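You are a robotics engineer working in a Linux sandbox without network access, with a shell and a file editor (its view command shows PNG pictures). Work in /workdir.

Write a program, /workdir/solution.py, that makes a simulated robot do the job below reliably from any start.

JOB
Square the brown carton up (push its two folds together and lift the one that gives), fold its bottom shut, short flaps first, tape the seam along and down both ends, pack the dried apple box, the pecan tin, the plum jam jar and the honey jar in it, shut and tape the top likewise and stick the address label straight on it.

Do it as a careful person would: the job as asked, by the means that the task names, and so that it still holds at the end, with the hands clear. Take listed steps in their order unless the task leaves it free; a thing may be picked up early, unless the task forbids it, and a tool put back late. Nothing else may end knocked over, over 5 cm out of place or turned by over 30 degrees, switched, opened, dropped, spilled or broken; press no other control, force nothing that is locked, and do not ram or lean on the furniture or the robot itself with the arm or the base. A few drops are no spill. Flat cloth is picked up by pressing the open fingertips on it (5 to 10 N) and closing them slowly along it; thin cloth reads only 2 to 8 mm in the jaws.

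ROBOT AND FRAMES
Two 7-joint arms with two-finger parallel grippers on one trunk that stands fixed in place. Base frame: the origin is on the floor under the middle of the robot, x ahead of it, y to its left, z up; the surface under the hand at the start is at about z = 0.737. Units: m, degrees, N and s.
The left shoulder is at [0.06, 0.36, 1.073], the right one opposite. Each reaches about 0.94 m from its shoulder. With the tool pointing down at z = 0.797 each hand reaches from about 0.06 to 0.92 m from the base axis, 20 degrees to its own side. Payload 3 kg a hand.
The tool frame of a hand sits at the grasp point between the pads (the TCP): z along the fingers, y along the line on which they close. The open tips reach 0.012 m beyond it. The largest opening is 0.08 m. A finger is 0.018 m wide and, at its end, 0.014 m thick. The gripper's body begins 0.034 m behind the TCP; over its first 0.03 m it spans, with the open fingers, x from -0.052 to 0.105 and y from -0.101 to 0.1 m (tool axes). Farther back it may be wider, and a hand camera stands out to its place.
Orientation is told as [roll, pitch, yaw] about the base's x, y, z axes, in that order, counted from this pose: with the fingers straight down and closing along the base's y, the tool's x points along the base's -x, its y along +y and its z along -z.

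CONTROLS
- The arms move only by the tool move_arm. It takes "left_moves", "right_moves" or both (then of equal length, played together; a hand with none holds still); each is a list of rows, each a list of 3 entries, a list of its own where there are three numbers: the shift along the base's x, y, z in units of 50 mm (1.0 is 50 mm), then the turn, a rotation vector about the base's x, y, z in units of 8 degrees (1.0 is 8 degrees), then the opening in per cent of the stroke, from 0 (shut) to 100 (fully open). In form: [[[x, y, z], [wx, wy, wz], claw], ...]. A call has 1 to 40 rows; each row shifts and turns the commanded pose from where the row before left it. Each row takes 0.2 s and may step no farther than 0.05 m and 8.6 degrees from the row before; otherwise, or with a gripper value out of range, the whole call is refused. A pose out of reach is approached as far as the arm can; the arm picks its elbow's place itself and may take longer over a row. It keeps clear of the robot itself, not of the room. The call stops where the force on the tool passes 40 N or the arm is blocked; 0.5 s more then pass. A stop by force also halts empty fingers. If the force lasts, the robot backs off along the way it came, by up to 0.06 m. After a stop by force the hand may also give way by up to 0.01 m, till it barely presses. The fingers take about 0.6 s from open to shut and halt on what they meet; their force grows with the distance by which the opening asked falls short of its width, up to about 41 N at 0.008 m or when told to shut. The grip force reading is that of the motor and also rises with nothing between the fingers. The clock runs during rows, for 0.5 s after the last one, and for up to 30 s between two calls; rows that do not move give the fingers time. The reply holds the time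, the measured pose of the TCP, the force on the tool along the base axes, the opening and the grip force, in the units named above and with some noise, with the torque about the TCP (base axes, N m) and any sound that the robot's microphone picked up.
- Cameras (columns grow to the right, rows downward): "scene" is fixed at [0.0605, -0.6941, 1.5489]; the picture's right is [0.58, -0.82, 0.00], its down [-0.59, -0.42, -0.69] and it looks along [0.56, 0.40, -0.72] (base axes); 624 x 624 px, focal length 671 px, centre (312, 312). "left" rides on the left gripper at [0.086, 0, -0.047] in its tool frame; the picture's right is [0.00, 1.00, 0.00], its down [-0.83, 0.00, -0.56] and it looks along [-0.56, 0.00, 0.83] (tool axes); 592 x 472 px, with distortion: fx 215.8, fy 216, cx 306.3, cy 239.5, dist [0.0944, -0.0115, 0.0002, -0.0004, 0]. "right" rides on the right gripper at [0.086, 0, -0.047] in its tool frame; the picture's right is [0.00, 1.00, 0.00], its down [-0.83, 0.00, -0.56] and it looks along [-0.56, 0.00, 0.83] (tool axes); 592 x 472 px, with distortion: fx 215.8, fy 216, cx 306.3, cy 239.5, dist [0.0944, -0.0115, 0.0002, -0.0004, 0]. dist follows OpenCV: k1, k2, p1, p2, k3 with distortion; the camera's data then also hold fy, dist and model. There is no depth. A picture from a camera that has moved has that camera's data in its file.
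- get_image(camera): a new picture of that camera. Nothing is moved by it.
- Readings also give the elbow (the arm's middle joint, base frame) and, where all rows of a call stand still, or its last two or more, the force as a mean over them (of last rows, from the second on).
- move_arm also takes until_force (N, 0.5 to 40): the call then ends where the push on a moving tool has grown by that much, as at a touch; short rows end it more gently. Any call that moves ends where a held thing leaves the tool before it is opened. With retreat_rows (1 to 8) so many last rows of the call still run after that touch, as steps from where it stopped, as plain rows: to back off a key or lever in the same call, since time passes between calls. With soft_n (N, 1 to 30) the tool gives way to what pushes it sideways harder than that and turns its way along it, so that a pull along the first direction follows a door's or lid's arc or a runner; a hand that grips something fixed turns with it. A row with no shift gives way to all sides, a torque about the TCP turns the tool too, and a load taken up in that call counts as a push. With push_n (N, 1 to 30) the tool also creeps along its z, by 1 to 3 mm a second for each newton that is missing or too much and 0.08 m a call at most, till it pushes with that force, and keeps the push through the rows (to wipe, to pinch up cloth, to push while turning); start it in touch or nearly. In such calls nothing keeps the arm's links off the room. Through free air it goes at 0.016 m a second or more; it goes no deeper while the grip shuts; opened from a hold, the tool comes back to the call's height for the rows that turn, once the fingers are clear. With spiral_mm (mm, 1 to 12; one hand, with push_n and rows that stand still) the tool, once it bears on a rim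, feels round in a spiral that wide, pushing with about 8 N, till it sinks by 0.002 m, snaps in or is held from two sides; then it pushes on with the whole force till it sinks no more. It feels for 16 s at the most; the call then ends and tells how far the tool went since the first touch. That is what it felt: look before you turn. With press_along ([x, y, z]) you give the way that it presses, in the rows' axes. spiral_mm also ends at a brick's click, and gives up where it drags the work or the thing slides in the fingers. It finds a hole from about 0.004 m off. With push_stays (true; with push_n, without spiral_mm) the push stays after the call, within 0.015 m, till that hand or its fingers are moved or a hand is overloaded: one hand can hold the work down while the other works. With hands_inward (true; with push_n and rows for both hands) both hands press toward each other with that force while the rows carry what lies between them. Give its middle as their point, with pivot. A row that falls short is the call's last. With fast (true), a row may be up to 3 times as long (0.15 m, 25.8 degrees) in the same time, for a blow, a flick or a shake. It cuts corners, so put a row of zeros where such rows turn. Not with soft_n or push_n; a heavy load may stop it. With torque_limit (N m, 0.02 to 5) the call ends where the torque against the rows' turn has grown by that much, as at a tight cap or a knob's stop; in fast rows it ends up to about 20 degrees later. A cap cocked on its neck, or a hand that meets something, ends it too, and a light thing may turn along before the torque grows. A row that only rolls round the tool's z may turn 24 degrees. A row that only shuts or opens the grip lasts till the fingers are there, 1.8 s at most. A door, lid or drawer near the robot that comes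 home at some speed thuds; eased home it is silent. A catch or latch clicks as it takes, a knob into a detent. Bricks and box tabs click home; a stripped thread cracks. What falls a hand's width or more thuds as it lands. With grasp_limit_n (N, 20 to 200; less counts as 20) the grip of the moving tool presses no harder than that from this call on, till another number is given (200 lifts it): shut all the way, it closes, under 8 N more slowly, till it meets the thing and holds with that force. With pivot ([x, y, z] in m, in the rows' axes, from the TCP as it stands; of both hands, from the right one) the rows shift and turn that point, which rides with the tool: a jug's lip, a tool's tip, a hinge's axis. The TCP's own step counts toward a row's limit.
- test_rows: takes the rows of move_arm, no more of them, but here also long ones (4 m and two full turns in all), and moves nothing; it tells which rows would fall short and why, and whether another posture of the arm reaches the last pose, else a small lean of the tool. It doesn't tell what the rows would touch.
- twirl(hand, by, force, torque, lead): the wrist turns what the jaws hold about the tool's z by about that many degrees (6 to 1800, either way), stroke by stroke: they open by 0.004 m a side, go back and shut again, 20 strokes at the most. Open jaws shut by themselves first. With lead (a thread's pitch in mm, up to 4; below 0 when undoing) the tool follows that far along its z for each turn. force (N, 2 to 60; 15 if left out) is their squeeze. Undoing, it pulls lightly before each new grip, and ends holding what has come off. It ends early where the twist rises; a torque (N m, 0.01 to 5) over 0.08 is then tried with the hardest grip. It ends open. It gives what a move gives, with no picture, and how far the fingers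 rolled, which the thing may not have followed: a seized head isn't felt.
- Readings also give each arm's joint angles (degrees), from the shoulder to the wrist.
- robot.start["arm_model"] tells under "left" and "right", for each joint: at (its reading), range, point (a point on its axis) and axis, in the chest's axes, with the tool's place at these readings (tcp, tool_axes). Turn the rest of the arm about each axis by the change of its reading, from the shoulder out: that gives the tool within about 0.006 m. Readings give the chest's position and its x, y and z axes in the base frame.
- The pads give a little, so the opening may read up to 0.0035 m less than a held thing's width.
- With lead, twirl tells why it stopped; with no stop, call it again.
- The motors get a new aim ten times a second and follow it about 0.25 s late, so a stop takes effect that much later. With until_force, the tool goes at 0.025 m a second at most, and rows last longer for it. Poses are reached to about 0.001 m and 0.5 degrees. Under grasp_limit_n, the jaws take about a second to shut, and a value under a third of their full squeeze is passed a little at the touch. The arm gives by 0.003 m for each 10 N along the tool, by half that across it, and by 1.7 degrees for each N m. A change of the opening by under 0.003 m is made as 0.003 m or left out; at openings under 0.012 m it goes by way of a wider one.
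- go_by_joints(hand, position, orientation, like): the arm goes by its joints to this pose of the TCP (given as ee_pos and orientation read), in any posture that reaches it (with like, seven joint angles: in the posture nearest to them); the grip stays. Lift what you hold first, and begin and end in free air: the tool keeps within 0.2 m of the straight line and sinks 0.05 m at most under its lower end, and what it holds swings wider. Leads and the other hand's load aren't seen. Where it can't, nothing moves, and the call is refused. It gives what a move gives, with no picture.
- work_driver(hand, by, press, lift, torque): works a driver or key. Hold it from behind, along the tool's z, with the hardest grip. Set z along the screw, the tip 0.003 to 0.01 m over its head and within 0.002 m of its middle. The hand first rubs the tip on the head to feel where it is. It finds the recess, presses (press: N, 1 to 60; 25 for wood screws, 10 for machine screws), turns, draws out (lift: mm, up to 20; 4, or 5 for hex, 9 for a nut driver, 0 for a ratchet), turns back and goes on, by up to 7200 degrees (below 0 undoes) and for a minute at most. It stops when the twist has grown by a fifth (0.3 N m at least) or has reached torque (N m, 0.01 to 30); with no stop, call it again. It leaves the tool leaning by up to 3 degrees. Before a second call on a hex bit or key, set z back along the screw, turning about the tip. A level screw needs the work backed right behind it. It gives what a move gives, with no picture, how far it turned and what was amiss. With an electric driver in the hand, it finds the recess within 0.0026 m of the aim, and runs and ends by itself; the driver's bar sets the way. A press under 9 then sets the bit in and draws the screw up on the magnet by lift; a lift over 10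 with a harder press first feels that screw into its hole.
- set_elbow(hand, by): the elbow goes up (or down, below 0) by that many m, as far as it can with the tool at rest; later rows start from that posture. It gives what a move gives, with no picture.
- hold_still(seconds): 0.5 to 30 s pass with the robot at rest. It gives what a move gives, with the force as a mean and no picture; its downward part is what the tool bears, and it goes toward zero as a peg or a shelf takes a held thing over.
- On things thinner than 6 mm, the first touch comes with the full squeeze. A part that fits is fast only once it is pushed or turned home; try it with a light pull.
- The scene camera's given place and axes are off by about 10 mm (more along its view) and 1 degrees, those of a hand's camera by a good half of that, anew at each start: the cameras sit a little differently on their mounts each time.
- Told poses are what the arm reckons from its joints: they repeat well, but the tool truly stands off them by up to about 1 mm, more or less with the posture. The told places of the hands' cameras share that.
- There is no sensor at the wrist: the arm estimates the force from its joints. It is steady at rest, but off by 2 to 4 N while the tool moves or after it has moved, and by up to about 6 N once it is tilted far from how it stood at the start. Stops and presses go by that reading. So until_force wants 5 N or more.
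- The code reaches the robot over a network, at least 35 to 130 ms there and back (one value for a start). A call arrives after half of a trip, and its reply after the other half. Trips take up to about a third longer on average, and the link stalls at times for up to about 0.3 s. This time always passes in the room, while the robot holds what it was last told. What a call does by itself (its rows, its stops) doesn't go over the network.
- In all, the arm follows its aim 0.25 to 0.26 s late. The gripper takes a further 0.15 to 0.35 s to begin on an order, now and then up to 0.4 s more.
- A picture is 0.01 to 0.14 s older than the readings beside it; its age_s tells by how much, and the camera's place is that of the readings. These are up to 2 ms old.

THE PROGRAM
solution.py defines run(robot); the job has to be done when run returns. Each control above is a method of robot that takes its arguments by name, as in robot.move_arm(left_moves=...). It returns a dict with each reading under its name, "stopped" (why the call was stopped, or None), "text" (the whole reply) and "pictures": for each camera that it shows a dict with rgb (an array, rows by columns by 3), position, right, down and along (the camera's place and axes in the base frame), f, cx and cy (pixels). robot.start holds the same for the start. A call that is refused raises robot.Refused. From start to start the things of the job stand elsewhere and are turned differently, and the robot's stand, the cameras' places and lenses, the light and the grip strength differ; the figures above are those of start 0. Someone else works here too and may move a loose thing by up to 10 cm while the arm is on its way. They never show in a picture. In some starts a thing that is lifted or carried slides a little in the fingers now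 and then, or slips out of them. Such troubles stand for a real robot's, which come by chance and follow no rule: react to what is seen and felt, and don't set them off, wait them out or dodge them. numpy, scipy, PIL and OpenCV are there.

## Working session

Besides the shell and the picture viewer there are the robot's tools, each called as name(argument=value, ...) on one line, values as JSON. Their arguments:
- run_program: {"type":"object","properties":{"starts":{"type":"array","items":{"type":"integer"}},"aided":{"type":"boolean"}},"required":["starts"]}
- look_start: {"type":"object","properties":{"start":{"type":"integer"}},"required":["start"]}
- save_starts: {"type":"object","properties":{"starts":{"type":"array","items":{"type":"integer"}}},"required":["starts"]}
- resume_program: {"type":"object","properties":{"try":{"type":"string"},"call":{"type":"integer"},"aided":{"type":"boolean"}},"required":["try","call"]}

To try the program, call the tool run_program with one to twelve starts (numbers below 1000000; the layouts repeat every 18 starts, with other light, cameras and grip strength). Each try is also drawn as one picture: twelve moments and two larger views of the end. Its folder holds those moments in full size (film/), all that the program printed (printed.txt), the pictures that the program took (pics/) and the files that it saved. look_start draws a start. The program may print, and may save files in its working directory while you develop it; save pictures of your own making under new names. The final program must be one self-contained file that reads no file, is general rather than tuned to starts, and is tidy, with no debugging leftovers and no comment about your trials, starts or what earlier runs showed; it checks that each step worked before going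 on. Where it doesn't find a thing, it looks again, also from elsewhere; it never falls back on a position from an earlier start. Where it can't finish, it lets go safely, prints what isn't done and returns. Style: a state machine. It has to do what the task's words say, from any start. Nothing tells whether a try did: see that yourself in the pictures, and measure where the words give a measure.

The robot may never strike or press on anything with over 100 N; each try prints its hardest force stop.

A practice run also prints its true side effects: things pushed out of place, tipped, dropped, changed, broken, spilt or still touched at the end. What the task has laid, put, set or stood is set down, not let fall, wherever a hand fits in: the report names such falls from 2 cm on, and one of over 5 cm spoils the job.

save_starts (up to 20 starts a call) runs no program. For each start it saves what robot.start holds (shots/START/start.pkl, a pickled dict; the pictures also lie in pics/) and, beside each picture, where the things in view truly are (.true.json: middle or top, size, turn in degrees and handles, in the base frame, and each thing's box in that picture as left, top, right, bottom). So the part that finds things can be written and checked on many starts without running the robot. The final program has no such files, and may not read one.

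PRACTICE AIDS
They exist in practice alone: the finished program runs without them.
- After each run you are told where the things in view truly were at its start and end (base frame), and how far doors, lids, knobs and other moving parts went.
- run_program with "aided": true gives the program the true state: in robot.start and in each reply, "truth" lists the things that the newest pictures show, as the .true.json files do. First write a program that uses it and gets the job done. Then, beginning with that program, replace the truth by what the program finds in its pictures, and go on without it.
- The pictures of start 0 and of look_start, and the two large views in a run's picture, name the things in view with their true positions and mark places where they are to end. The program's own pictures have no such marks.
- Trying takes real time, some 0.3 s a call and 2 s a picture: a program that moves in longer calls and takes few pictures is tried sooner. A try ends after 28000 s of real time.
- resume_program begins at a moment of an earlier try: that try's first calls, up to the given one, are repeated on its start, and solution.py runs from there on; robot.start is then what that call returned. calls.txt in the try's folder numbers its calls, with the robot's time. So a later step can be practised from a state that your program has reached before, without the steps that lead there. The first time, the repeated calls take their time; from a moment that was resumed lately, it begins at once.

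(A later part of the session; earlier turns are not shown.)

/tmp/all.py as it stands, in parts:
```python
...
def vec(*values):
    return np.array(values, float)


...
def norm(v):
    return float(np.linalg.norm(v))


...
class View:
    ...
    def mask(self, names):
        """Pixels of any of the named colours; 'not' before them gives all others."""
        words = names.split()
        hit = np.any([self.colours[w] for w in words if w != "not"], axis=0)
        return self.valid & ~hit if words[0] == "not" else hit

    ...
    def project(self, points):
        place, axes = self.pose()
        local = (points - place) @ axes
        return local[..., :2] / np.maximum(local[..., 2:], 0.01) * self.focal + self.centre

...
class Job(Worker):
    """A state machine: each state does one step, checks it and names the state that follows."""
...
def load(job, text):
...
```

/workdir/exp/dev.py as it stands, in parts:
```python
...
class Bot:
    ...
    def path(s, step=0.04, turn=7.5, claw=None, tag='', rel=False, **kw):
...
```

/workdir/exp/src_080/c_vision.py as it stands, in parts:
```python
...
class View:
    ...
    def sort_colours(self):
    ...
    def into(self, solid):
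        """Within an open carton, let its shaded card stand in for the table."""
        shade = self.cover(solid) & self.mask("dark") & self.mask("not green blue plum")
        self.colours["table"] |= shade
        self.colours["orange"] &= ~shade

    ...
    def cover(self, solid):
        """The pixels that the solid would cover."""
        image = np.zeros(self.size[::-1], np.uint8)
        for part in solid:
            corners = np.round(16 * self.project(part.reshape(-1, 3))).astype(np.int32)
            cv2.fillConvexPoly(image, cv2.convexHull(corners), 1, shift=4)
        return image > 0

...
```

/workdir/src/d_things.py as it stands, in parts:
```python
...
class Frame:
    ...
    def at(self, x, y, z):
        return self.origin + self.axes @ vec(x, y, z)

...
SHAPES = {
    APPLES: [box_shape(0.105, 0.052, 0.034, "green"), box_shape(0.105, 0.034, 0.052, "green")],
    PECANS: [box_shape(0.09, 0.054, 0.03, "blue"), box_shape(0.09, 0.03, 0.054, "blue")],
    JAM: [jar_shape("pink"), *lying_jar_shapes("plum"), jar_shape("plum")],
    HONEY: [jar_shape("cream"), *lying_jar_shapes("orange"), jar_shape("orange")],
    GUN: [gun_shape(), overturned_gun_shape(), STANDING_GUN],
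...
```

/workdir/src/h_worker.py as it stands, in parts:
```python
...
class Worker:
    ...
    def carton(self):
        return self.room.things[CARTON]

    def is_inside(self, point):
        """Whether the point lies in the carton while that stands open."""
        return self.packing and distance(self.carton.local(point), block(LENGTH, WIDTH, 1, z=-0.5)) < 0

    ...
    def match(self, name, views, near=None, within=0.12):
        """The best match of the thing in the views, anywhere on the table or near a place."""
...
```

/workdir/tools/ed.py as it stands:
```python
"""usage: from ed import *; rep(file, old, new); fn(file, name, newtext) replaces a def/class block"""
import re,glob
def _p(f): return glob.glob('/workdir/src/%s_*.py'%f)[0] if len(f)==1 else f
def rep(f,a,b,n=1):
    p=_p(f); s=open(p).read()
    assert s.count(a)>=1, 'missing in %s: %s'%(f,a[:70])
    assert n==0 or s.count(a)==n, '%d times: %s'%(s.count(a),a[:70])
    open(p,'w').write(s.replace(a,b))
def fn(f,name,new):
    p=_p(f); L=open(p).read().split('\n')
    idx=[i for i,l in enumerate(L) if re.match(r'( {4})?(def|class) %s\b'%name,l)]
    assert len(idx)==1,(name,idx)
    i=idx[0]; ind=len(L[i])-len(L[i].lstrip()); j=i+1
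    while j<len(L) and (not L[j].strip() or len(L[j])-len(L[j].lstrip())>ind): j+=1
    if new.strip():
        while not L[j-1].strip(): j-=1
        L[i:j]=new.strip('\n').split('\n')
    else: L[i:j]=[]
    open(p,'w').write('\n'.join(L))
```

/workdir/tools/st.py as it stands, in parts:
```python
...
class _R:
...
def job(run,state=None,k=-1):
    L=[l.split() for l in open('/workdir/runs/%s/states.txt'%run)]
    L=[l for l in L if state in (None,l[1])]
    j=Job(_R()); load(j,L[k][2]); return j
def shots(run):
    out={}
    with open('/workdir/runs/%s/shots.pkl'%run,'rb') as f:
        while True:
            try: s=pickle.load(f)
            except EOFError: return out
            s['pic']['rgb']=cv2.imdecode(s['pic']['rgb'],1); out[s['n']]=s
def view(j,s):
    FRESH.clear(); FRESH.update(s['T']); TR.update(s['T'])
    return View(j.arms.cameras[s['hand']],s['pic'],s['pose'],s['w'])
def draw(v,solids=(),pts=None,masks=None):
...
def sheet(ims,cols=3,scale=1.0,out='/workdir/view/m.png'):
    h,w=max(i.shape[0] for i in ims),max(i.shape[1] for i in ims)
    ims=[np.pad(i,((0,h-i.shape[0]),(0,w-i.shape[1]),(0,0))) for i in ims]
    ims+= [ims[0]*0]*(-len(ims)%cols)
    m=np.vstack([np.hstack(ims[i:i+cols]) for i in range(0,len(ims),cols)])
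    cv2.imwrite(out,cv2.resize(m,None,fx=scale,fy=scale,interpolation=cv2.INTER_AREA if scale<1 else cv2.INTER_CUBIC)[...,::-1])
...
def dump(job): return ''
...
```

```bash
cd /workdir && cat src/g_arms.py; sed -n 1,220p src/f_plan.py
```

```text
# --------------------------------------------------------------------------- the arms

HOME = {"left": (vec(0.37, 0.5, 1.1), DOWN), "right": (vec(0.39, -0.64, 1.1), DOWN)}
ELBOW_UP = [0, -4, 0, 128, 0, 55, 0]
MOST_ROWS = 40


class Arms:
    """Cuts paths of poses into rows, sends them and keeps the newest readings."""

    def __init__(self, robot):
        self.robot, self.reading = robot, dict(robot.start)
        self.cameras = {hand: Camera() for hand in HANDS}
        self.claw = dict.fromkeys(HANDS, 100)
        self.aim = {hand: self.pose(hand) for hand in HANDS}
        self.heard = ""

    def pose(self, hand):
        turn = Rotation.from_euler("xyz", self.reading[hand + "_orientation"], degrees=True)
        return vec(*self.reading[hand + "_ee_pos"]), turn.as_matrix() @ DOWN

    def force(self, hand):
        return vec(*self.reading[hand + "_force"])

    def opening(self, hand):
        return self.reading[hand + "_grip_width"]

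    def call(self, control, **arguments):
        try:
            reply = getattr(self.robot, control)(**arguments)
        except self.robot.Refused as refusal:
            raise Trouble(f"{control} was refused: {refusal}") from refusal
        self.reading.update(reply)
        self.heard += " ".join(line for line in reply["text"].splitlines() if "heard" in line)
        return reply

    def move(self, paths, step=0.04, claw=None, touching=False, **options):
        """Take each hand through its poses; returns whether a touch that was asked for ended the move.

        With touching, the path goes on from the last aim, so that a press is kept as it is.
        """
        here = {hand: self.aim[hand] if touching else self.pose(hand) for hand in paths}
        rows = {hand: [] for hand in paths}
        if claw is not None:
            self.claw.update(dict.fromkeys(paths, claw))
        for k in range(max(map(len, paths.values()))):
            there = {hand: path[min(k, len(path) - 1)] for hand, path in paths.items()}
            change = {h: (there[h][0] - here[h][0], rotvec(there[h][1] @ here[h][1].T)) for h in paths}
            count = 1 + int(max(max(norm(shift) / step, norm(turn) / 8.2) for shift, turn in change.values()))
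            for hand, (shift, turn) in change.items():
                row = [(shift / count / 0.05).tolist(), (turn / count / 8).tolist(), float(self.claw[hand])]
                rows[hand] += [row] * count
            here = there
        self.aim.update(here)
        allowed = 0.03
        for first in range(0, max(map(len, rows.values())), MOST_ROWS):
            part = {hand + "_moves": rows[hand][first:first + MOST_ROWS] for hand in paths}
            stopped = self.call("move_arm", **part, **options)["stopped"]
            if "out of reach" in self.reading["text"]:
                allowed = 0.01
            if stopped:
                self.aim.update({hand: self.pose(hand) for hand in paths})
                if "until_force" in options and "left the tool" not in stopped:
                    return True
                raise Trouble(stopped)
        for hand in paths:
            if norm(self.pose(hand)[0] - here[hand][0]) > allowed:
                self.aim.update({hand: self.pose(hand) for hand in paths})
                raise FellShort(f"the {hand} hand did not get where it was sent")
        return False

    def grip(self, hand, claw, **options):
        self.move({hand: [self.aim[hand]] * 2}, claw=claw, touching=True, **options)

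    def press(self, hand, force):
        """Sink in small steps until the hand bears down with that force; returns how far its aim sank."""
        start = self.aim[hand][0][2]
        for _ in range(10):
            missing = force - self.force(hand)[2]
            if abs(missing) < 1 + force / 10:
                return start - self.aim[hand][0][2]
            self.move({hand: [raised(self.aim[hand], -np.clip(missing / 3000, -0.004, 0.004))]}, touching=True)
        raise Trouble(f"the {hand} hand found nothing to press on")

    def wait(self, seconds):
        self.call("hold_still", seconds=seconds)

    def twisted(self, hand, degrees):
        joints = self.reading[hand + "_joint angles"]
        return max(abs(joints[2]), abs(joints[4])) > degrees

    def by_joints(self, hand, pose, posture):
        angles = Rotation.from_matrix(pose[1] @ DOWN).as_euler("xyz", degrees=True)
        self.call("go_by_joints", hand=hand, position=pose[0].tolist(), orientation=angles.tolist(), like=posture)
        self.aim[hand] = pose

    def raise_elbows(self, hands):
        """Bring elbows that have swung aside back up, away from the trunk and the table."""
        for hand in hands:
            arm = backed(self.pose(hand), WRIST)[0] - SHOULDER[hand]
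            if abs(heading(bearing(arm) + 90) @ (self.reading[hand + "_elbow"] - SHOULDER[hand])) > 0.1:
                self.call("set_elbow", hand=hand, by=0.3)

    def view(self, hand):
        picture = self.call("get_image", camera=hand)["pictures"][hand]
        return View(self.cameras[hand], picture, self.pose(hand), self.opening(hand))


# --------------------------------------------------------------------------- room and reach

SHOULDER = {hand: vec(0.06, 0.36 * SIDE[hand], 1.073) for hand in HANDS}
WRIST = 0.207
PALM = np.vstack([
    grid((-0.03, 0, 0.03), span(0, 0.1, 0.025), (-0.036, -0.07, -0.1)),
    grid((-0.052, 0.055, 0.08, 0.105), (-0.024, 0, 0.024), (-0.035, -0.07)),
    grid((-0.088, -0.06), (-0.03, 0, 0.03), (-0.11, -0.135, -0.16)),
    *(circle(0.046, z) for z in (-0.11, -0.15)),
    *(circle(0.06, z) for z in (-0.18, -0.22, -0.26)),
])


def hand_points(pose, claw=100):
    """Points on the hand and the wrist."""
    half = 0.0004 * claw
    fingers = [grid((-HALF_FINGER, HALF_FINGER), (-half - thick, -half, half, half + thick), [z])
               for z, thick in ((TIP, 0.014), (-0.012, 0.018), (-0.03, 0.026))]
    return np.vstack([PALM, *fingers]) @ pose[1].T + pose[0]


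def solid_points(solid):
    """Points along the edges of a solid."""
    points = []
    for part in solid:
        for ends in (np.roll(part, 1, 1), part[::-1]):
            for a, b in zip(part.reshape(-1, 3), ends.reshape(-1, 3)):
                points.append(np.linspace(a, b, 1 + int(norm(b - a) / 0.025), endpoint=False))
    return np.vstack(points)


def in_tool(points, grasp):
    return (points - grasp[0]) @ grasp[1]


def distance(points, part):
    """How far the points lie outside a block or a drum, at least; below 0 inside it."""
    edges = np.array([part[0, 1], part[0, -1], part[1, 0]]) - part[0, 0]
    size, offsets = np.linalg.norm(edges, axis=1), points - part.mean((0, 1))
    a, b, c = np.moveaxis(np.abs(offsets @ (edges.T / size)) - size / 2, -1, 0)
    if len(part[0]) > 4:
        a = b = np.linalg.norm(np.cross(offsets, unit(edges[2])), axis=-1) - norm(part[0, 0] - part[0].mean(0))
    return np.maximum(np.maximum(a, b), c)


def twist(axes):
    """How far the tool is turned about its fingers, apart from its lean."""
    turn = axes @ DOWN
    return np.degrees(np.arctan2(turn[..., 1, 0] - turn[..., 0, 1], turn[..., 0, 0] + turn[..., 1, 1]))


def wrist_angle(hand, place, axes):
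    """About what the last joint reads in this pose."""
    arm = place - SHOULDER[hand]
    ahead = np.degrees(np.arctan2(arm[..., 1], arm[..., 0]))
    aside = axes[..., 1, 2] * cos(ahead) - axes[..., 0, 2] * sin(ahead)
    return wrap(SIDE[hand] * (twist(axes) - ahead + 85 * aside) + 45) - 45


def reach(hand, place, axes):
    """By how much the arm could stretch farther."""
    arm = place - WRIST * axes[..., 2] - SHOULDER[hand]
    along = (arm * axes[..., 2]).sum(-1)
    return 0.71 - np.hypot(along, np.sqrt((arm ** 2).sum(-1) - along ** 2) - 0.088)


def ease(hand, place, axes):
    """How far the arm is from being stretched out, folded up or at the end of its last joint."""
    unfolded = np.linalg.norm(place - WRIST * axes[..., 2] - SHOULDER[hand], axis=-1) - 0.252
    turn_left = 164 - np.abs(wrist_angle(hand, place, axes) + 45)
    return np.minimum(np.minimum(reach(hand, place, axes), unfolded), 0.002 * turn_left)


def blend(hand, start, goal):
    """Poses on the way from start to goal, with the wrist turning the way that it can go."""
    turn = SIDE[hand] * (wrist_angle(hand, *goal) - wrist_angle(hand, *start))
    turn += wrap(twist(goal[1]) - twist(start[1]) - turn)
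    ends = [np.r_[place, rotvec(axes @ DOWN @ rot(Z, -twist(axes))), twist(start[1]) + extra]
            for (place, axes), extra in ((start, 0), (goal, turn))]
    count = 2 + int(max(norm(goal[0] - start[0]) / 0.038, norm((ends[1] - ends[0])[3:]) / 7))
    return [(v[:3], matrix(v[3:6]) @ rot(Z, v[6]) @ DOWN) for v in np.linspace(*ends, count)]


def within_reach(hand, pose, height):
    """The pose lifted to at least that height and drawn in as far as the arm needs."""
    place, axes = pose
    if place[2] >= height:
        return pose
    place = vec(place[0], place[1], height)
    while reach(hand, place, axes) < 0.012:
        place = place + 0.005 * unit((SHOULDER[hand] - place) * (1, 1, 0))
    return place, axes


def viewpoint(hand, target, away, yaw, tilt):
    """A pose from which the hand's camera looks at target, as near to that yaw and tilt as it can."""
    ahead = bearing(target - SHOULDER[hand])
    for share in np.linspace(0, 1, 11):
        level, slant = heading(yaw + share * wrap(ahead - yaw)), tilt + share * max(0, 55 - tilt)
        along, down = leaning(level, slant), leaning(level, slant + 90)
        axes = np.array([np.cross(down, along), down, along]).T @ CAMERA_AXES.T
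        place = target - along * away - axes @ CAMERA_AT
        if ease(hand, place, axes) > 0.02:
            break
    return place, axes


def elbow_room(left, right):
    """How far the left wrist stays from the right arm, with the hands in these poses."""
    wrist, arm = (place - WRIST * axes[..., 2] - SHOULDER["right"] for place, axes in (left, right))
    return np.cross(arm, wrist)[..., 2] / np.linalg.norm(arm[..., :2], axis=-1) - 0.135


def wrist_room(left):
    """About how much nearer the left hand could come before its wrist is bent back to the stop."""
    place, axes = left
    arm = (place - WRIST * axes[..., 2] - SHOULDER["left"]) * (1, 1, 0)
    length = np.linalg.norm(arm, axis=-1)
    return length - 0.5 * (arm * axes[..., 2]).sum(-1) / length - 0.19


def handle_room(right):
    """How far the end of the held tape gun's handle stays from the right shoulder's post and crosspiece."""
    place, axes = right
    end = place + 0.101 * axes[..., 0] - SHOULDER["right"]
    across = np.cross(Z, place - WRIST * axes[..., 2] - SHOULDER["right"])
    across /= np.linalg.norm(across, axis=-1, keepdims=True)
    nearest = across * np.clip((end * across).sum(-1, keepdims=True), -0.075, 0.075)
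    return np.linalg.norm([end - nearest, end * (1, 1, 0)], axis=-1).min(0) - 0.078


def room_inside(points):
    """How far points, in the open carton's frame, stay from its walls and flaps; the right flap is bent out."""
    x, y, z = points[points[:, 2] < TOP_HINGE + FLAP + 0.005].T
    return np.min([LENGTH / 2 - np.abs(x), WIDTH / 2 - y, WIDTH / 2 + y + np.maximum(0, z - TOP_HINGE)])


class Sweep:
    """The room that a stage of the work needs round the carton, and the poses that it must reach."""

    def __init__(self, poses, points, feet, gaps=()):
        self.poses, self.feet, self.gaps = poses, feet, gaps
        points = np.vstack([points] + [hand_points(pose) for hand in poses for pose in poses[hand]])
        points = points[np.argsort(points[:, 2])]
        _, lowest = np.unique(np.round(points[:, :2] / 0.015), axis=0, return_index=True)
        self.points = points[lowest][points[lowest, 2] < 0.3]


def squaring_sweep():
    squared = Frame((SQUARED_AT, 0, 0), 0)
    poses = {"left": [fold_stop(3, 0), fold_stop(10, 0.06), fold_stop(23, 0.07), fold_stop(46, 0.04, 112, 0.06)],
             "right": [fold_lift(2, -0.015, 15), fold_lift(50, 0, 35, 0.06), fold_lift(135, 0, 35, SQUARE_SHIFT)]}
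    for hand in HANDS:
        poses[hand] += squared(stand_clamp(hand, 0, 0, 0.012), stand_clamp(hand, 90, 0, 0.03),
                               short_pair(hand, -10, 0.12), short_pair(hand, 90, 0.05))
    tubes = [placed(lying_carton(shear), (SQUARED_AT + WIDTH / 2 * cos(shear), 0, 0), 0) for shear in (60, 135)]
    points = solid_points(lying_carton(2) + tubes[0] + tubes[1] + [drum(0.153, 0, SQUARED_AT)])
    feet = np.vstack([grid((-0.205, 0.12), (-0.05, 0.05), [0]), corners_of([block(0.25, 0.18, 0, SQUARED_AT)])])
    return Sweep(poses, points, feet, [(wrist_room, [fold_stop(46, 0.04, 112, 0.06)])])


def closing_sweep():
    poses, flipped = {hand: [] for hand in HANDS}, Frame((FLIP_SHIFT, 0, 0), 0)
    splayed = placed(resting(carton(90, (90,) * 4, (-85, 0, 0, 0))), flipped.pose, 0)
    points = [solid_points(splayed + [block(0.31, 0.18, 0.1, FLIP_SHIFT / 2, z=0.05), block(0.25, 0.18, 0)])]
    for hinge, there in ((BOTTOM_HINGE, Frame((0, 0, 0), 0)), (TOP_HINGE, flipped)):
        poses["left"] += there(seam_hold(hinge, 0.06), edge_hold(hinge, 0))
        for x, z, slope in ((0.147, -0.044, 97), (0.155, 0.1, 97), (-0.136, -0.045, 33), (-0.142, -0.005, 35),
                            (-0.155, -0.04, 45)):
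            (place, axes), = there(gun_pose(x, hinge + z, slope))
            poses["right"].append((place, axes))
            points.append(in_tool(solid_points(SHAPES[GUN][0].solid), GUN_GRASP) @ axes.T + place)
    for hand in HANDS:
        poses[hand] += [flip_clamp(hand, turned, 0, 0.012) for turned in (0, 180)]
        poses[hand] += [flip_clamp(hand, turned, 0.05) for turned in (45, 90, 135)]
        poses[hand] += [long_push(hand, BOTTOM_HINGE, 95, 0.04)]
    poses["left"] += flipped(flap_brace(0, 0.04), long_push("left", TOP_HINGE, -25, 0.08, 88))
    poses["right"] += flipped(long_push("right", TOP_HINGE, -75, 0.1, 75), box_slot(1, 0.02, 0.24),
                              box_slot(-1, 0.03, 0.03), short_push(-1, -10, 0.085, 45), short_push(1, -10, 0.085, 45))
    gaps = [(elbow_room, flipped(seam_hold(0, 0), gun_pose(0.17, 0, 97))),
            (handle_room, [gun_pose(-0.129, 0.145, 33)]), (handle_room, flipped(gun_pose(-0.135, 0.095, 35)))]
    return Sweep(poses, np.vstack(points), corners_of([block(0.25, 0.18, 0)]), gaps)


class Room:
    """The table and what stands on it."""

    def __init__(self, table, top):
        self.table, self.top, self.things = table, top, {}

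    def places(self, step, border=0.0):
        """Places (x, y, 0) all over the part of the table that the arms may get to."""
        places = grid(span(0.62, 0.38, step), span(-0.24, 0.8, step), [0])
        return places[distance(places + Z * self.table, self.top) < -border]

    def clearance(self, points, names):
        """The least distance of a set of points (or of each of many) from the named things."""
        gaps = [distance(points, part).min(-1) for name in names for part in self.things[name].blocks]
        return np.min(gaps + [np.ones(points.shape[:-2])], axis=0)

    def others(self, *names):
        return [name for name in self.things if name not in names]

    def margins(self, sweep, spots):
        """For each spot: the room and reach to spare for the sweep, and how many goods are in its way."""
        origins, turns = spots * (1, 1, 0) + Z * self.table, np.array([rot(Z, yaw) for yaw in spots[:, 2]])
        spare = -distance(origins[:, None] + sweep.feet @ turns.swapaxes(1, 2), self.top).max(1)
        for hand, poses in sweep.poses.items():
            for place, axes in poses:
                spare = np.minimum(spare, ease(hand, origins + turns @ place, turns @ axes))
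        for gap, poses in sweep.gaps:
            spare = np.minimum(spare, gap(*((origins + turns @ place, turns @ axes) for place, axes in poses)))
        in_way = np.zeros(len(spots))
        for batch in np.array_split(np.flatnonzero(spare > min(0, spare.max()) - 0.02), 20):
            points = origins[batch, None] + sweep.points @ turns[batch].swapaxes(1, 2)
            spare[batch] = np.minimum(spare[batch], self.clearance(points, (GUN, LABEL, LEAFLET)))
            in_way[batch] = sum(self.clearance(points, [name]) < 0.01 for name in GOODS if name in self.things)
        return spare, in_way
```

```bash
cd /workdir && grep -n "== \|TROUBLE\| see " runs/084_start1111/log.txt | sed -n '/== splay/,$p' | cut -c1-170 | head -70; cat tools/sh.py tools/st.py
```

```text
462:== splay @326 t702 real798
466:   see carton 0.573,-0.250,2.217 [ 1.9  1.6 -1.7 78. ] trust 0.80 err -0,-0 yaw 0.2 | 
482:   see carton 0.574,-0.249,2.930 [-48.3   0.8  -1.4  78. ] trust 0.80 err -0,-0 yaw 0.9 | ftf-49
483:== pack @344 t733 real844
489:   see dried apple box 0.517,0.202,133.537 trust 0.99 shape0 err -2,-0 -0.5 
493:   see carton 0.574,-0.250,3.006 [-47.8   0.6  -1.5  78. ] trust 0.81 err -0,-1 yaw 1.0 | ftf-49
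499:   see dried apple box 0.520,0.199,133.748 trust 0.87 shape0 err 1,-3 -0.3 
518:== check_packed @373 t789 real907
521:   see dried apple box 0.479,-0.276,92.625 trust 0.58 shape1 err -2,-0 -0.4 
522:== pack @375 t791 real909
528:   see pecan tin 0.634,0.152,81.537 trust 0.89 shape0 err -1,0 0.5 
535:== pack @385 t810 real926
538:   see pecan tin 0.610,0.194,81.154 trust 0.89 shape0 err -2,0 0.2 
542:   see carton 0.571,-0.249,2.960 [-48.6   0.8  -2.2  78. ] trust 0.76 err -1,-0 yaw 1.0 | ftf-49
546:   see pecan tin 0.611,0.191,80.542 trust 0.88 shape0 err -1,-3 -0.5 
568:== check_packed @410 t858 real984
571:   see pecan tin 0.670,-0.268,95.069 trust 0.79 shape0 err 3,-1 0.1 
572:== pack @412 t860 real987
578:   see plum jam jar 0.675,0.268,73.332 trust 0.84 shape2 err -2,-0 0.0 tilt90
581:   see plum jam jar 0.676,0.262,252.642 trust 0.65 shape2 err -1,-6 0.0 tilt90
590:== pack @426 t888 real1014
593:   see plum jam jar 0.578,0.186,72.622 trust 0.86 shape2 err -2,0 0.0 tilt90
597:   see carton 0.572,-0.249,3.255 [-48.    0.8  -1.9  78. ] trust 0.82 err -0,-0 yaw 0.3 | ftf-49
601:   see plum jam jar 0.577,0.181,252.899 trust 0.65 shape2 err -3,-5 0.0 tilt90
612:== check_packed @444 t928 real1054
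615:   see plum jam jar 0.570,-0.197,4.602 trust 0.37 shape1 err -5,6 0.0 tilt90
618:   see plum jam jar 0.477,-0.253,97.966 trust 0.35 shape2 err -98,-50 0.0 tilt90
621:   see plum jam jar 0.574,-0.201,64.017 trust 0.39 shape2 err -1,2 0.0 tilt90
622:== pack @450 t938 real1065
625:   see plum jam jar 0.538,-0.591,0.100 trust 0.54 shape3 err -37,-388 0.0 tilt90
631:   see plum jam jar 0.497,0.197,194.210 trust 0.36 shape1 err -78,400 0.0 tilt90
635:   see plum jam jar 0.700,-0.293,0.170 trust 0.28 shape0 err 125,-90 0.0 tilt90
638:   see plum jam jar 0.913,-0.423,94.934 trust 0.36 shape2 err 338,-220 0.0 tilt90
641:   see plum jam jar 0.577,-0.193,-0.031 trust 0.43 shape3 err 2,10 0.0 tilt90
647:   see plum jam jar 0.810,-0.213,0.099 trust 0.33 shape0 err 235,-10 0.0 tilt90
651:   see plum jam jar 0.541,-0.592,-0.043 trust 0.51 shape3 err -34,-389 0.0 tilt90
657:   see plum jam jar 0.675,-0.186,-0.273 trust 0.31 shape0 err 100,17 0.0 tilt90
658:TROUBLE pack the plum jam jar is nowhere to be seen
660:== pack @475 t988 real1112
663:   see plum jam jar 0.611,-0.600,0.063 trust 0.56 shape3 err 36,-397 0.0 tilt90
669:   see plum jam jar 0.545,0.249,-24.931 trust 0.33 shape1 err -30,452 0.0 tilt90
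673:   see plum jam jar 0.540,-0.319,0.003 trust 0.25 shape0 err -35,-116 0.0 tilt90
676:   see plum jam jar 0.575,-0.200,112.182 trust 0.40 shape2 err 0,3 0.0 tilt90
679:   see plum jam jar 0.914,-0.416,90.142 trust 0.33 shape2 err 339,-213 0.0 tilt90
685:   see plum jam jar 0.808,-0.210,0.098 trust 0.32 shape0 err 233,-7 0.0 tilt90
689:   see plum jam jar 0.539,-0.592,0.004 trust 0.53 shape3 err -36,-389 0.0 tilt90
695:   see plum jam jar 0.896,-0.061,91.697 trust 0.30 shape2 err 321,142 0.0 tilt90
696:TROUBLE pack the plum jam jar is nowhere to be seen
698:== pack @500 t1040 real1163
701:   see plum jam jar 0.611,-0.599,-0.020 trust 0.55 shape3 err 36,-396 0.0 tilt90
707:   see plum jam jar 0.548,0.256,79.801 trust 0.34 shape2 err -27,459 0.0 tilt90
711:   see plum jam jar 0.909,-0.359,276.989 trust 0.30 shape2 err 334,-156 0.0 tilt90
714:   see plum jam jar 0.578,-0.199,117.134 trust 0.40 shape2 err 3,4 0.0 tilt90
717:   see plum jam jar 0.927,-0.432,-21.309 trust 0.34 shape1 err 352,-229 0.0 tilt90
723:   see plum jam jar 0.802,-0.215,-0.033 trust 0.32 shape0 err 227,-12 0.0 tilt90
727:   see plum jam jar 0.541,-0.591,0.053 trust 0.54 shape3 err -34,-388 0.0 tilt90
733:   see plum jam jar 0.449,0.276,220.949 trust 0.32 shape1 err -126,479 0.0 tilt90
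734:TROUBLE pack the plum jam jar is nowhere to be seen
736:== pack @525 t1091 real1212
739:   see plum jam jar 0.538,-0.593,0.336 trust 0.54 shape3 err -37,-390 0.0 tilt90
745:   see plum jam jar 0.547,0.258,79.589 trust 0.32 shape2 err -28,461 0.0 tilt90
749:   see plum jam jar 0.683,-0.310,0.532 trust 0.28 shape0 err 108,-107 0.0 tilt90
752:   see plum jam jar 0.562,-0.191,40.856 trust 0.37 shape1 err -13,12 0.0 tilt90
755:   see plum jam jar 0.914,-0.417,90.089 trust 0.33 shape2 err 339,-214 0.0 tilt90
761:   see plum jam jar 0.813,-0.219,0.127 trust 0.34 shape0 err 238,-16 0.0 tilt90
765:   see plum jam jar 0.541,-0.592,-0.133 trust 0.54 shape3 err -34,-389 0.0 tilt90
771:   see plum jam jar 0.466,-0.193,-0.025 trust 0.31 shape0 err -109,10 0.0 tilt90
772:TROUBLE pack the plum jam jar is nowhere to be seen
774:== pack @550 t1142 real1257
777:   see plum jam jar 0.612,-0.597,-0.153 trust 0.55 shape3 err 37,-394 0.0 tilt90
"""sh.py RUN cols scale n n n ... : sheet of raw shots"""
import sys,pickle,cv2,numpy as np
out={}
with open('/workdir/runs/%s/shots.pkl'%sys.argv[1],'rb') as f:
    while True:
        try: s=pickle.load(f); out[s['n']]=s
        except EOFError: break
cols,scale=int(sys.argv[2]),float(sys.argv[3]); ns=[int(a) if int(a)>0 else list(out)[int(a)] for a in sys.argv[4:]] or list(out)
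ims=[cv2.putText(cv2.imdecode(out[n]['pic']['rgb'],1),str(n),(5,25),0,.8,(255,255,0),2) for n in ns]; ims+=[ims[0]*0]*(-len(ims)%cols)
m=np.vstack([np.hstack(ims[i:i+cols]) for i in range(0,len(ims),cols)])
cv2.imwrite('/workdir/view/m.png',cv2.resize(m,None,fx=scale,fy=scale,interpolation=cv2.INTER_AREA)[...,::-1])
"""offline access to a dev run: job(run,state,k), shots(run), view(job,shot), plan(job, extra point sets)"""
import glob,pickle,os,sys
_src=''.join(open(f).read() for f in sorted(glob.glob('/workdir/src/[a-z]_*.py')))
open('/tmp/all.py','w').write(_src)
exec(compile(_src,'/tmp/all.py','exec'))
def log(*a): print(*a)
class _R:
    start=pickle.load(open('/workdir/shots/0/start.pkl','rb')); Refused=KeyError
def job(run,state=None,k=-1):
    L=[l.split() for l in open('/workdir/runs/%s/states.txt'%run)]
    L=[l for l in L if state in (None,l[1])]
    j=Job(_R()); load(j,L[k][2]); return j
def shots(run):
    out={}
    with open('/workdir/runs/%s/shots.pkl'%run,'rb') as f:
        while True:
            try: s=pickle.load(f)
            except EOFError: return out
            s['pic']['rgb']=cv2.imdecode(s['pic']['rgb'],1); out[s['n']]=s
def view(j,s):
    FRESH.clear(); FRESH.update(s['T']); TR.update(s['T'])
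    return View(j.arms.cameras[s['hand']],s['pic'],s['pose'],s['w'])
def draw(v,solids=(),pts=None,masks=None):
    im=np.ascontiguousarray(np.clip(v.rgb,0,255).astype(np.uint8))
    if masks: im[v.mask(masks)]=(255,0,255)
    for so in solids:
        for part in so:
            P=np.round(v.project(part)*16).astype(np.int32)
            for r in P: cv2.polylines(im,[r],True,(0,255,0),1,cv2.LINE_AA,4)
            if part.shape[1]==4:
                for a,b in zip(*P): cv2.line(im,tuple(map(int,a)),tuple(map(int,b)),(0,255,0),1,cv2.LINE_AA,4)
    if pts is not None:
        for p in v.project(pts): cv2.circle(im,(int(p[0]),int(p[1])),1,(255,0,0),-1)
    return im
def sheet(ims,cols=3,scale=1.0,out='/workdir/view/m.png'):
    h,w=max(i.shape[0] for i in ims),max(i.shape[1] for i in ims)
    ims=[np.pad(i,((0,h-i.shape[0]),(0,w-i.shape[1]),(0,0))) for i in ims]
    ims+= [ims[0]*0]*(-len(ims)%cols)
    m=np.vstack([np.hstack(ims[i:i+cols]) for i in range(0,len(ims),cols)])
    cv2.imwrite(out,cv2.resize(m,None,fx=scale,fy=scale,interpolation=cv2.INTER_AREA if scale<1 else cv2.INTER_CUBIC)[...,::-1])
def plan(j,*sets):
    im=np.full((450,700,3),255,np.uint8)
    px=lambda p:np.stack([250-p[...,1]*500,(1.15-p[...,0])*500],-1).astype(np.int32)
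    cv2.polylines(im,[px(j.room.top[0])],True,(0,0,0))
    for s,c in zip(sets,((255,0,0),(0,160,0),(0,0,255))):
        for p,q in zip(px(s),s):
            if q[2]-j.room.table<.08: cv2.circle(im,tuple(map(int,p)),1,c,-1)
    for n,f in j.room.things.items():
        for b in f.blocks: cv2.polylines(im,[cv2.convexHull(px(b.reshape(-1,3)))],True,(0,0,0))
        cv2.putText(im,n[:5],tuple(map(int,px(f.origin))),0,.4,(0,0,0))
    return im
def dump(job): return ''
def calibrated(run):
    global log
    keep,log=log,lambda *a:0
    j=job(run,'survey'); S=shots(run); V=[view(j,s) for s in list(S.values())[:8]]
    T=list(S.values())[3]['T']; c=(vec(*T['brown carton']['centre'])+T['brown carton back wall']['centre'])/2
    j.room.table=TR['pecan tin']['foot_top_z'][0]; j.map_room(V,[c[0],c[1],T['brown carton']['yaw']],.0001); log=keep; return j
```

```bash
cd /workdir && grep -n "== \|TROUBLE\| see " runs/084_start1107/log.txt | sed -n '/== splay/,$p' | cut -c1-170 | head -50
```

```text
497:== splay @354 t782 real901
501:   see carton 0.548,-0.205,10.708 [ 1.1  2.  -1.7 78. ] trust 0.72 err -2,-1 yaw 0.7 | lw87
517:   see carton 0.550,-0.205,11.307 [-49.    0.5  -1.6  78. ] trust 0.69 err -1,-1 yaw 0.3 | ftf-49 lw87
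518:== pack @372 t813 real951
524:   see dried apple box 0.540,0.137,3.988 trust 0.97 shape0 err 0,0 -0.0 
528:   see carton 0.549,-0.205,11.307 [-49.    0.7  -1.8  78. ] trust 0.68 err -2,-1 yaw 0.3 | ftf-49 lw87
532:   see dried apple box 0.539,0.137,3.815 trust 0.90 shape0 err -1,-0 -0.2 
550:== check_packed @399 t868 real1011
553:   see dried apple box 0.450,-0.249,103.009 trust 0.34 shape0 err -11,-5 0.0 
556:   see dried apple box 0.457,-0.249,115.927 trust 0.42 shape0 err -4,-5 12.9 
559:   see dried apple box 0.463,-0.242,101.397 trust 0.40 shape1 err 2,2 -1.6 
560:== pack @405 t873 real1017
563:   see dried apple box 0.664,-0.617,12.019 trust 0.36 shape0 err 203,-373 89.0 
571:   see dried apple box 0.797,-0.021,12.433 trust 0.35 shape0 err 336,223 89.4 
575:   see dried apple box 0.461,-0.238,106.194 trust 0.49 shape0 err -0,6 3.2 
578:   see dried apple box 0.451,-0.283,12.325 trust 0.36 shape1 err -10,-39 89.3 
581:   see dried apple box 0.458,-0.246,103.759 trust 0.34 shape0 err -3,-2 0.8 
587:   see dried apple box 0.780,-0.030,13.910 trust 0.29 shape0 err 319,214 -89.1 
591:   see dried apple box 0.687,-0.642,32.170 trust 0.37 shape0 err 226,-398 -70.8 
597:   see dried apple box 0.775,-0.031,15.565 trust 0.28 shape1 err 314,213 -87.4 
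598:TROUBLE pack the dried apple box is nowhere to be seen
600:== pack @431 t924 real1059
603:   see dried apple box 0.633,-0.624,13.136 trust 0.36 shape0 err 172,-380 -89.9 
609:   see dried apple box 0.818,0.011,102.588 trust 0.31 shape0 err 357,255 -0.4 
613:   see dried apple box 0.461,-0.237,106.122 trust 0.49 shape0 err -0,7 3.1 
616:   see dried apple box 0.854,0.193,-15.677 trust 0.37 shape0 err 393,437 61.3 
619:   see dried apple box 0.489,-0.241,91.154 trust 0.34 shape0 err 28,3 -11.8 
625:   see dried apple box 0.781,-0.028,14.102 trust 0.30 shape0 err 320,216 -88.9 
629:   see dried apple box 0.465,-0.243,103.237 trust 0.47 shape1 err 4,1 0.2 
635:   see dried apple box 0.800,-0.032,14.873 trust 0.30 shape0 err 339,212 -88.1 
636:TROUBLE pack the dried apple box is nowhere to be seen
638:== pack @456 t976 real1105
641:   see dried apple box 0.460,-0.240,101.943 trust 0.46 shape1 err -1,4 -1.1 
647:   see dried apple box 0.779,-0.026,13.172 trust 0.32 shape0 err 318,218 -89.8 
651:   see dried apple box 0.458,-0.246,103.766 trust 0.34 shape0 err -3,-2 0.8 
654:   see dried apple box 0.460,-0.237,105.855 trust 0.45 shape0 err -1,7 2.9 
657:   see dried apple box 0.461,-0.244,105.320 trust 0.69 shape0 err -0,0 2.3 
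658:== pack @469 t1002 real1130
661:   see pecan tin 0.519,-0.819,22.505 trust 0.91 shape0 err -2,-0 -0.5 
665:   see carton 0.547,-0.206,11.154 [-49.    0.6  -1.7   0.8] trust 0.73 err -1,-1 yaw 0.2 | ftf-49 lw87
669:   see pecan tin 0.523,-0.818,22.470 trust 0.88 shape0 err 2,1 -0.5 
687:== check_packed @494 t1059 real1198
690:   see pecan tin 0.649,-0.211,104.223 trust 0.69 shape0 err 5,1 2.2 
691:== pack @496 t1061 real1201
697:   see plum jam jar 0.647,0.126,135.098 trust 0.85 shape2 err -0,1 0.0 tilt90
701:   see carton 0.547,-0.206,11.004 [-49.2   0.8  -1.4  78. ] trust 0.67 err -2,-1 yaw 0.0 | ftf-49 lw87
705:   see plum jam jar 0.647,0.125,316.279 trust 0.69 shape2 err 0,-0 0.0 tilt90
718:== check_packed @516 t1106 real1250
721:   see plum jam jar 0.548,-0.176,0.013 trust 0.51 shape3 err 1,-11 0.0 tilt90
722:== pack @518 t1113 real1256
```

```bash
cd /workdir && sed -n '550,559p' runs/084_start1107/log.txt | cut -c1-120; sed -n '612,621p' runs/084_start1111/log.txt | cut -c1-120; cat > /tmp/v.py <<'E'
exec(open('/workdir/tools/st.py').read())
ims=[]
for run,ns in (('084_start1107',(401,403,405)),('084_start1111',(446,448,450))):
    j=job(run,'check_packed',0); S=shots(run)
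    for n in ns:
        v=view(j,S[n]); px=v.project(j.carton.at(0,0,.05))
        a=draw(v); b=a.copy(); b[v.mask('green')]=(0,255,0); b[v.mask('plum')]=(255,0,255); b[v.mask('blue')]=(0,0,255)
        ims.append(np.vstack([cv2.getRectSubPix(i,(280,170),tuple(px)) for i in (a,b)]))
sheet(ims,3,1.6)
E
python3 /tmp/v.py
```

```text
== check_packed @399 t868 real1011
#400 >look R 555,-230,957 F-1,-0,1 w80 ftf-49 lw87 c568,-290,795 y-169 t90  
#401 pic right
   see dried apple box 0.450,-0.249,103.009 trust 0.34 shape0 err -11,-5 0.0 
#402 >look R 612,-213,1019 F-0,2,0 w80 ftf-49 lw87 c568,-290,795 y-169 t90  
#403 pic right
   see dried apple box 0.457,-0.249,115.927 trust 0.42 shape0 err -4,-5 12.9 
#404 >look R 495,-237,1019 F-1,2,-1 w80 ftf-49 c568,-290,795 y-169 t90  
#405 pic right
   see dried apple box 0.463,-0.242,101.397 trust 0.40 shape1 err 2,2 -1.6 
== check_packed @444 t928 real1054
#445 >look R 575,-275,961 F1,-1,3 w80 ftf-49 lw87 c579,-336,797 y-177 t90  
#446 pic right
   see plum jam jar 0.570,-0.197,4.602 trust 0.37 shape1 err -5,6 0.0 tilt90
#447 >look R 633,-267,1020 F0,2,2 w80 M-0.6,0.3,0.1 ftf-49 lw87 c579,-336,797 y-177 t90  
#448 pic right
   see plum jam jar 0.477,-0.253,97.966 trust 0.35 shape2 err -98,-50 0.0 tilt90
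#449 >look R 512,-273,1021 F-1,0,2 w80 ftf-49 c579,-336,797 y-177 t90  
#450 pic right
   see plum jam jar 0.574,-0.201,64.017 trust 0.39 shape2 err -1,2 0.0 tilt90
```

View /workdir/view/m.png

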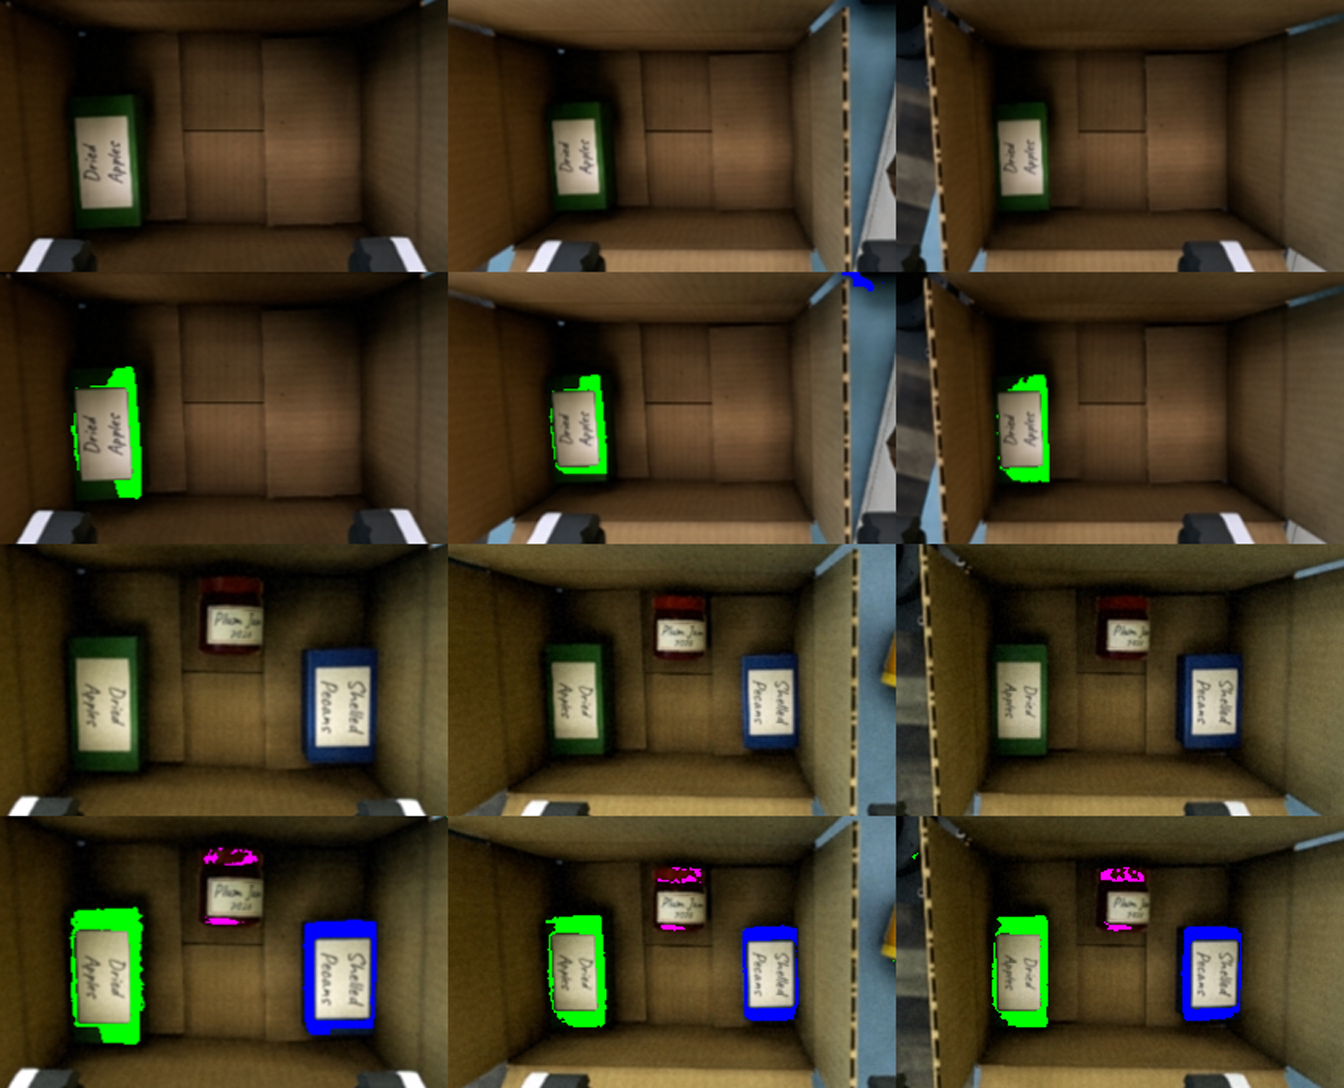

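```bash
cd /workdir && cat tools/inside.py; nproc; ls data; du -sh runs | tail -1; for d in runs/0[5-8]*; do [ -f $d/log.txt ] && grep -c "== check_packed" $d/log.txt; done | awk '{s+=$1} END {print s}'
```

```text
exec(open('/workdir/tools/st.py').read())
P={'068_start1003': [296, 324, 358, 392], '068_start1007': [289, 317, 339, 361], '068_start1012': [316, 356, 391, 425], '068_start1063': [323, 363, 385, 407], '068_start1070': [329, 369, 391, 412], '068_start1072': [281, 325, 359, 381]}
PAL=dict(table=(90,150,170),card=(170,130,70),orange=(255,120,0),cream=(255,255,0),pink=(255,150,200),red=(255,0,0),green=(0,200,0),blue=(0,0,255),white=(255,255,255))
def classes(v):
    im=np.full(v.rgb.shape,110,np.uint8); im[v.colours['dark']]=40; im[~v.valid]=0
    for k,c in PAL.items():
        if k in v.colours: im[v.colours[k]]=c
    return im
2
cal.pkl
jars.pkl
lying.pkl
s0.pkl
s1.pkl
s10.pkl
s11.pkl
s12.pkl
s13.pkl
s14.pkl
s15.pkl
s16.pkl
s17.pkl
s2.pkl
s3.pkl
s4.pkl
s5.pkl
s6.pkl
s7.pkl
s8.pkl
s9.pkl
worlds.pkl
8.5G	runs
174
```

```bash
cd /workdir && cat > tools/inset.py <<'E'
"""collect check_packed shots -> data/inside.pkl"""
exec(open('/workdir/tools/st.py').read())
out=[]
for d in sorted(glob.glob('/workdir/runs/0[6-9]*_start*')):
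    run=d.split('/')[-1]
    if not os.path.exists(d+'/shots.pkl') or not os.path.exists(d+'/states.txt'): continue
    if '== check_packed' not in open(d+'/log.txt').read(): continue
    S=shots(run); L=[l.split() for l in open(d+'/states.txt')]
    for n,s in S.items():
        if s['state']=='check_packed':
            st=[l for l in L if int(l[0])<n][-1]
            out.append((run,n,st[2],s))
print(len(out))
pickle.dump(out,open('/workdir/data/inside.pkl','wb'))
E
cat > tools/inside.py <<'E'
"""evaluate check_packed matches: present good and the next absent one"""
exec(open('/workdir/tools/st.py').read())
from multiprocessing import Pool
log=lambda *a:0
D=pickle.load(open('/workdir/data/inside.pkl','rb'))
PAL=dict(card=(170,130,70),table=(90,150,170),orange=(255,120,0),cream=(255,255,0),pink=(255,150,200),plum=(255,0,0),green=(0,200,0),blue=(0,0,255),white=(255,255,255))
def classes(v):
    im=np.full(v.rgb.shape,110,np.uint8); im[v.colours['dark']]=40; im[~v.valid]=0
    for k,c in PAL.items(): im[v.colours[k]]=c
    return im
def one(i):
    run,n,st,s=D[i]; j=Job(_R()); load(j,st); j.packing=True; v=view(j,s); out=[]
    for name in GOODS[len(j.packed):][:2]:
        t=s['T'].get(name); there=bool(t) and bool(j.is_inside(vec(*t['centre'])))
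        m=j.match(name,[v],j.carton.origin); ins=j.is_inside(m.origin)
        err=norm((m.origin-t['centre'])[:2]) if there else 0
        px=v.project(j.carton.at(0,0,.05))
        out.append((run,n,name,there,m.trust*ins,err,SHAPES[name].index(m.shape),t['tilt'] if there else 0,np.vstack([cv2.getRectSubPix(i,(240,150),tuple(px)) for i in (draw(v),classes(v))])))
        if there: j.packed.append(name); j.room.things[name]=m
        else: break
    return out
R=[r for rs in Pool(2).map(one,range(len(D))) for r in rs]; ims=[]
for name in GOODS:
    P=sorted([r for r in R if r[2]==name and r[3]],key=lambda r:r[4]); N=sorted([r for r in R if r[2]==name and not r[3]],key=lambda r:-r[4])
    print(name,len(P),'median %.2f'%np.median([r[4] for r in P]),'maxerr %.0f'%(1000*max(r[5] for r in P)),'low:',*['%s/%d:%.2f%s'%(r[0][-4:],r[1],r[4],'L' if r[7]>45 else '') for r in P[:6]])
    print('   absent',len(N),*['%s/%d:%.2f(s%d)'%(r[0][-4:],r[1],r[4],r[6]) for r in N[:5]])
    ims+=[r[8] for r in P[:2]+N[:1]]
sheet(ims,6)
E
python3 tools/inset.py && time OMP_NUM_THREADS=1 OPENBLAS_NUM_THREADS=1 python3 tools/inside.py
```

```text
180
dried apple box 51 median 0.63 maxerr 12 low: 1107/401:0.34 1026/392:0.36 1107/405:0.40 1107/403:0.42 1084/316:0.43 1026/324:0.43
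   absent 0
pecan tin 43 median 0.77 maxerr 6 low: 1014/402:0.69 1107/496:0.69 1042/364:0.69 1081/349:0.70 1091/324:0.70 1004/337:0.71
   absent 51 1042/323:0.40(s1) 1113/338:0.40(s1) 1009/299:0.37(s1) 1110/340:0.36(s1) 1095/379:0.35(s1)
plum jam jar 45 median 0.92 maxerr 110 low: 1111/448:0.35L 1111/446:0.37L 1111/450:0.39L 1110/415:0.51L 1107/518:0.51L 1112/395:0.59L
   absent 43 1004/337:0.50(s0) 1004/408:0.47(s0) 1009/340:0.42(s0) 1083/353:0.39(s2) 1032/493:0.37(s2)
honey jar 41 median 0.85 maxerr 4 low: 1107/538:0.60L 1113/499:0.66L 1110/448:0.71L 1114/449:0.74L 1082/425:0.76L 1112/510:0.77L
   absent 45 1085/399:0.61(s0) 1082/403:0.60(s0) 1026/531:0.59(s0) 1111/446:0.58(s0) 1087/371:0.58(s0)
real	0m28.763s
user	0m54.110s
sys	0m1.883s
```

```bash
cd /workdir/tools && python3 - <<'E'
from ed import *
fn('c','into','''    def into(self, mouth):
        """Make up for the dim, brown light within an open carton, and let its card stand in for the table."""
        inside = self.cover(mouth) & self.valid
        if inside.any():
            card = np.exp(np.insert(self.camera.card_hue, 1, 0)) * 80 - 4
            self.rgb[inside] = np.minimum(self.rgb[inside] * card / (np.median(self.rgb[inside], 0) + 1), 255)
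            for name, mask in self.sort_colours().items():
                self.colours[name][inside] = mask[inside]
            self.colours["table"][inside] = (self.mask("card dark") & self.mask("not green blue plum orange"))[inside]
''')
E
cd .. && sed -n '/def into/,/def mask/p' src/c_vision.py && time OMP_NUM_THREADS=1 OPENBLAS_NUM_THREADS=1 python3 tools/inside.py
```

```text
    def into(self, mouth):
        """Make up for the dim, brown light within an open carton, and let its card stand in for the table."""
        inside = self.cover(mouth) & self.valid
        if inside.any():
            card = np.exp(np.insert(self.camera.card_hue, 1, 0)) * 80 - 4
            self.rgb[inside] = np.minimum(self.rgb[inside] * card / (np.median(self.rgb[inside], 0) + 1), 255)
            for name, mask in self.sort_colours().items():
                self.colours[name][inside] = mask[inside]
            self.colours["table"][inside] = (self.mask("card dark") & self.mask("not green blue plum orange"))[inside]

    def mask(self, names):
dried apple box 51 median 0.75 maxerr 10 low: 1035/333:0.66 1004/367:0.66 1096/306:0.67 1043/306:0.67 1085/336:0.67 1083/288:0.67
   absent 0
pecan tin 43 median 0.84 maxerr 5 low: 1081/349:0.73 1109/381:0.73 1028/357:0.76 1114/377:0.76 1011/367:0.77 1042/364:0.77
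   absent 51 1111/375:0.39(s1) 1113/338:0.39(s1) 1042/323:0.38(s0) 1096/306:0.38(s1) 1087/318:0.37(s1)
plum jam jar 45 median 0.95 maxerr 6 low: 1111/446:0.47L 1111/448:0.48L 1111/450:0.52L 1110/415:0.65L 1114/412:0.67L 1112/395:0.67L
   absent 43 1026/510:0.79(s0) 1107/496:0.48(s0) 1004/408:0.46(s0) 1089/346:0.46(s0) 1011/367:0.44(s0)
honey jar 41 median 0.53 maxerr 153 low: 1036/402:0.00 1026/552:0.44 1028/425:0.45 1089/387:0.45 1011/423:0.46 1088/381:0.47
   absent 45 1023/604:0.61(s2) 1012/398:0.58(s3) 1009/362:0.57(s2) 1092/415:0.56(s3) 1111/446:0.55(s1)
real	0m41.944s
user	1m17.825s
sys	0m3.042s
```

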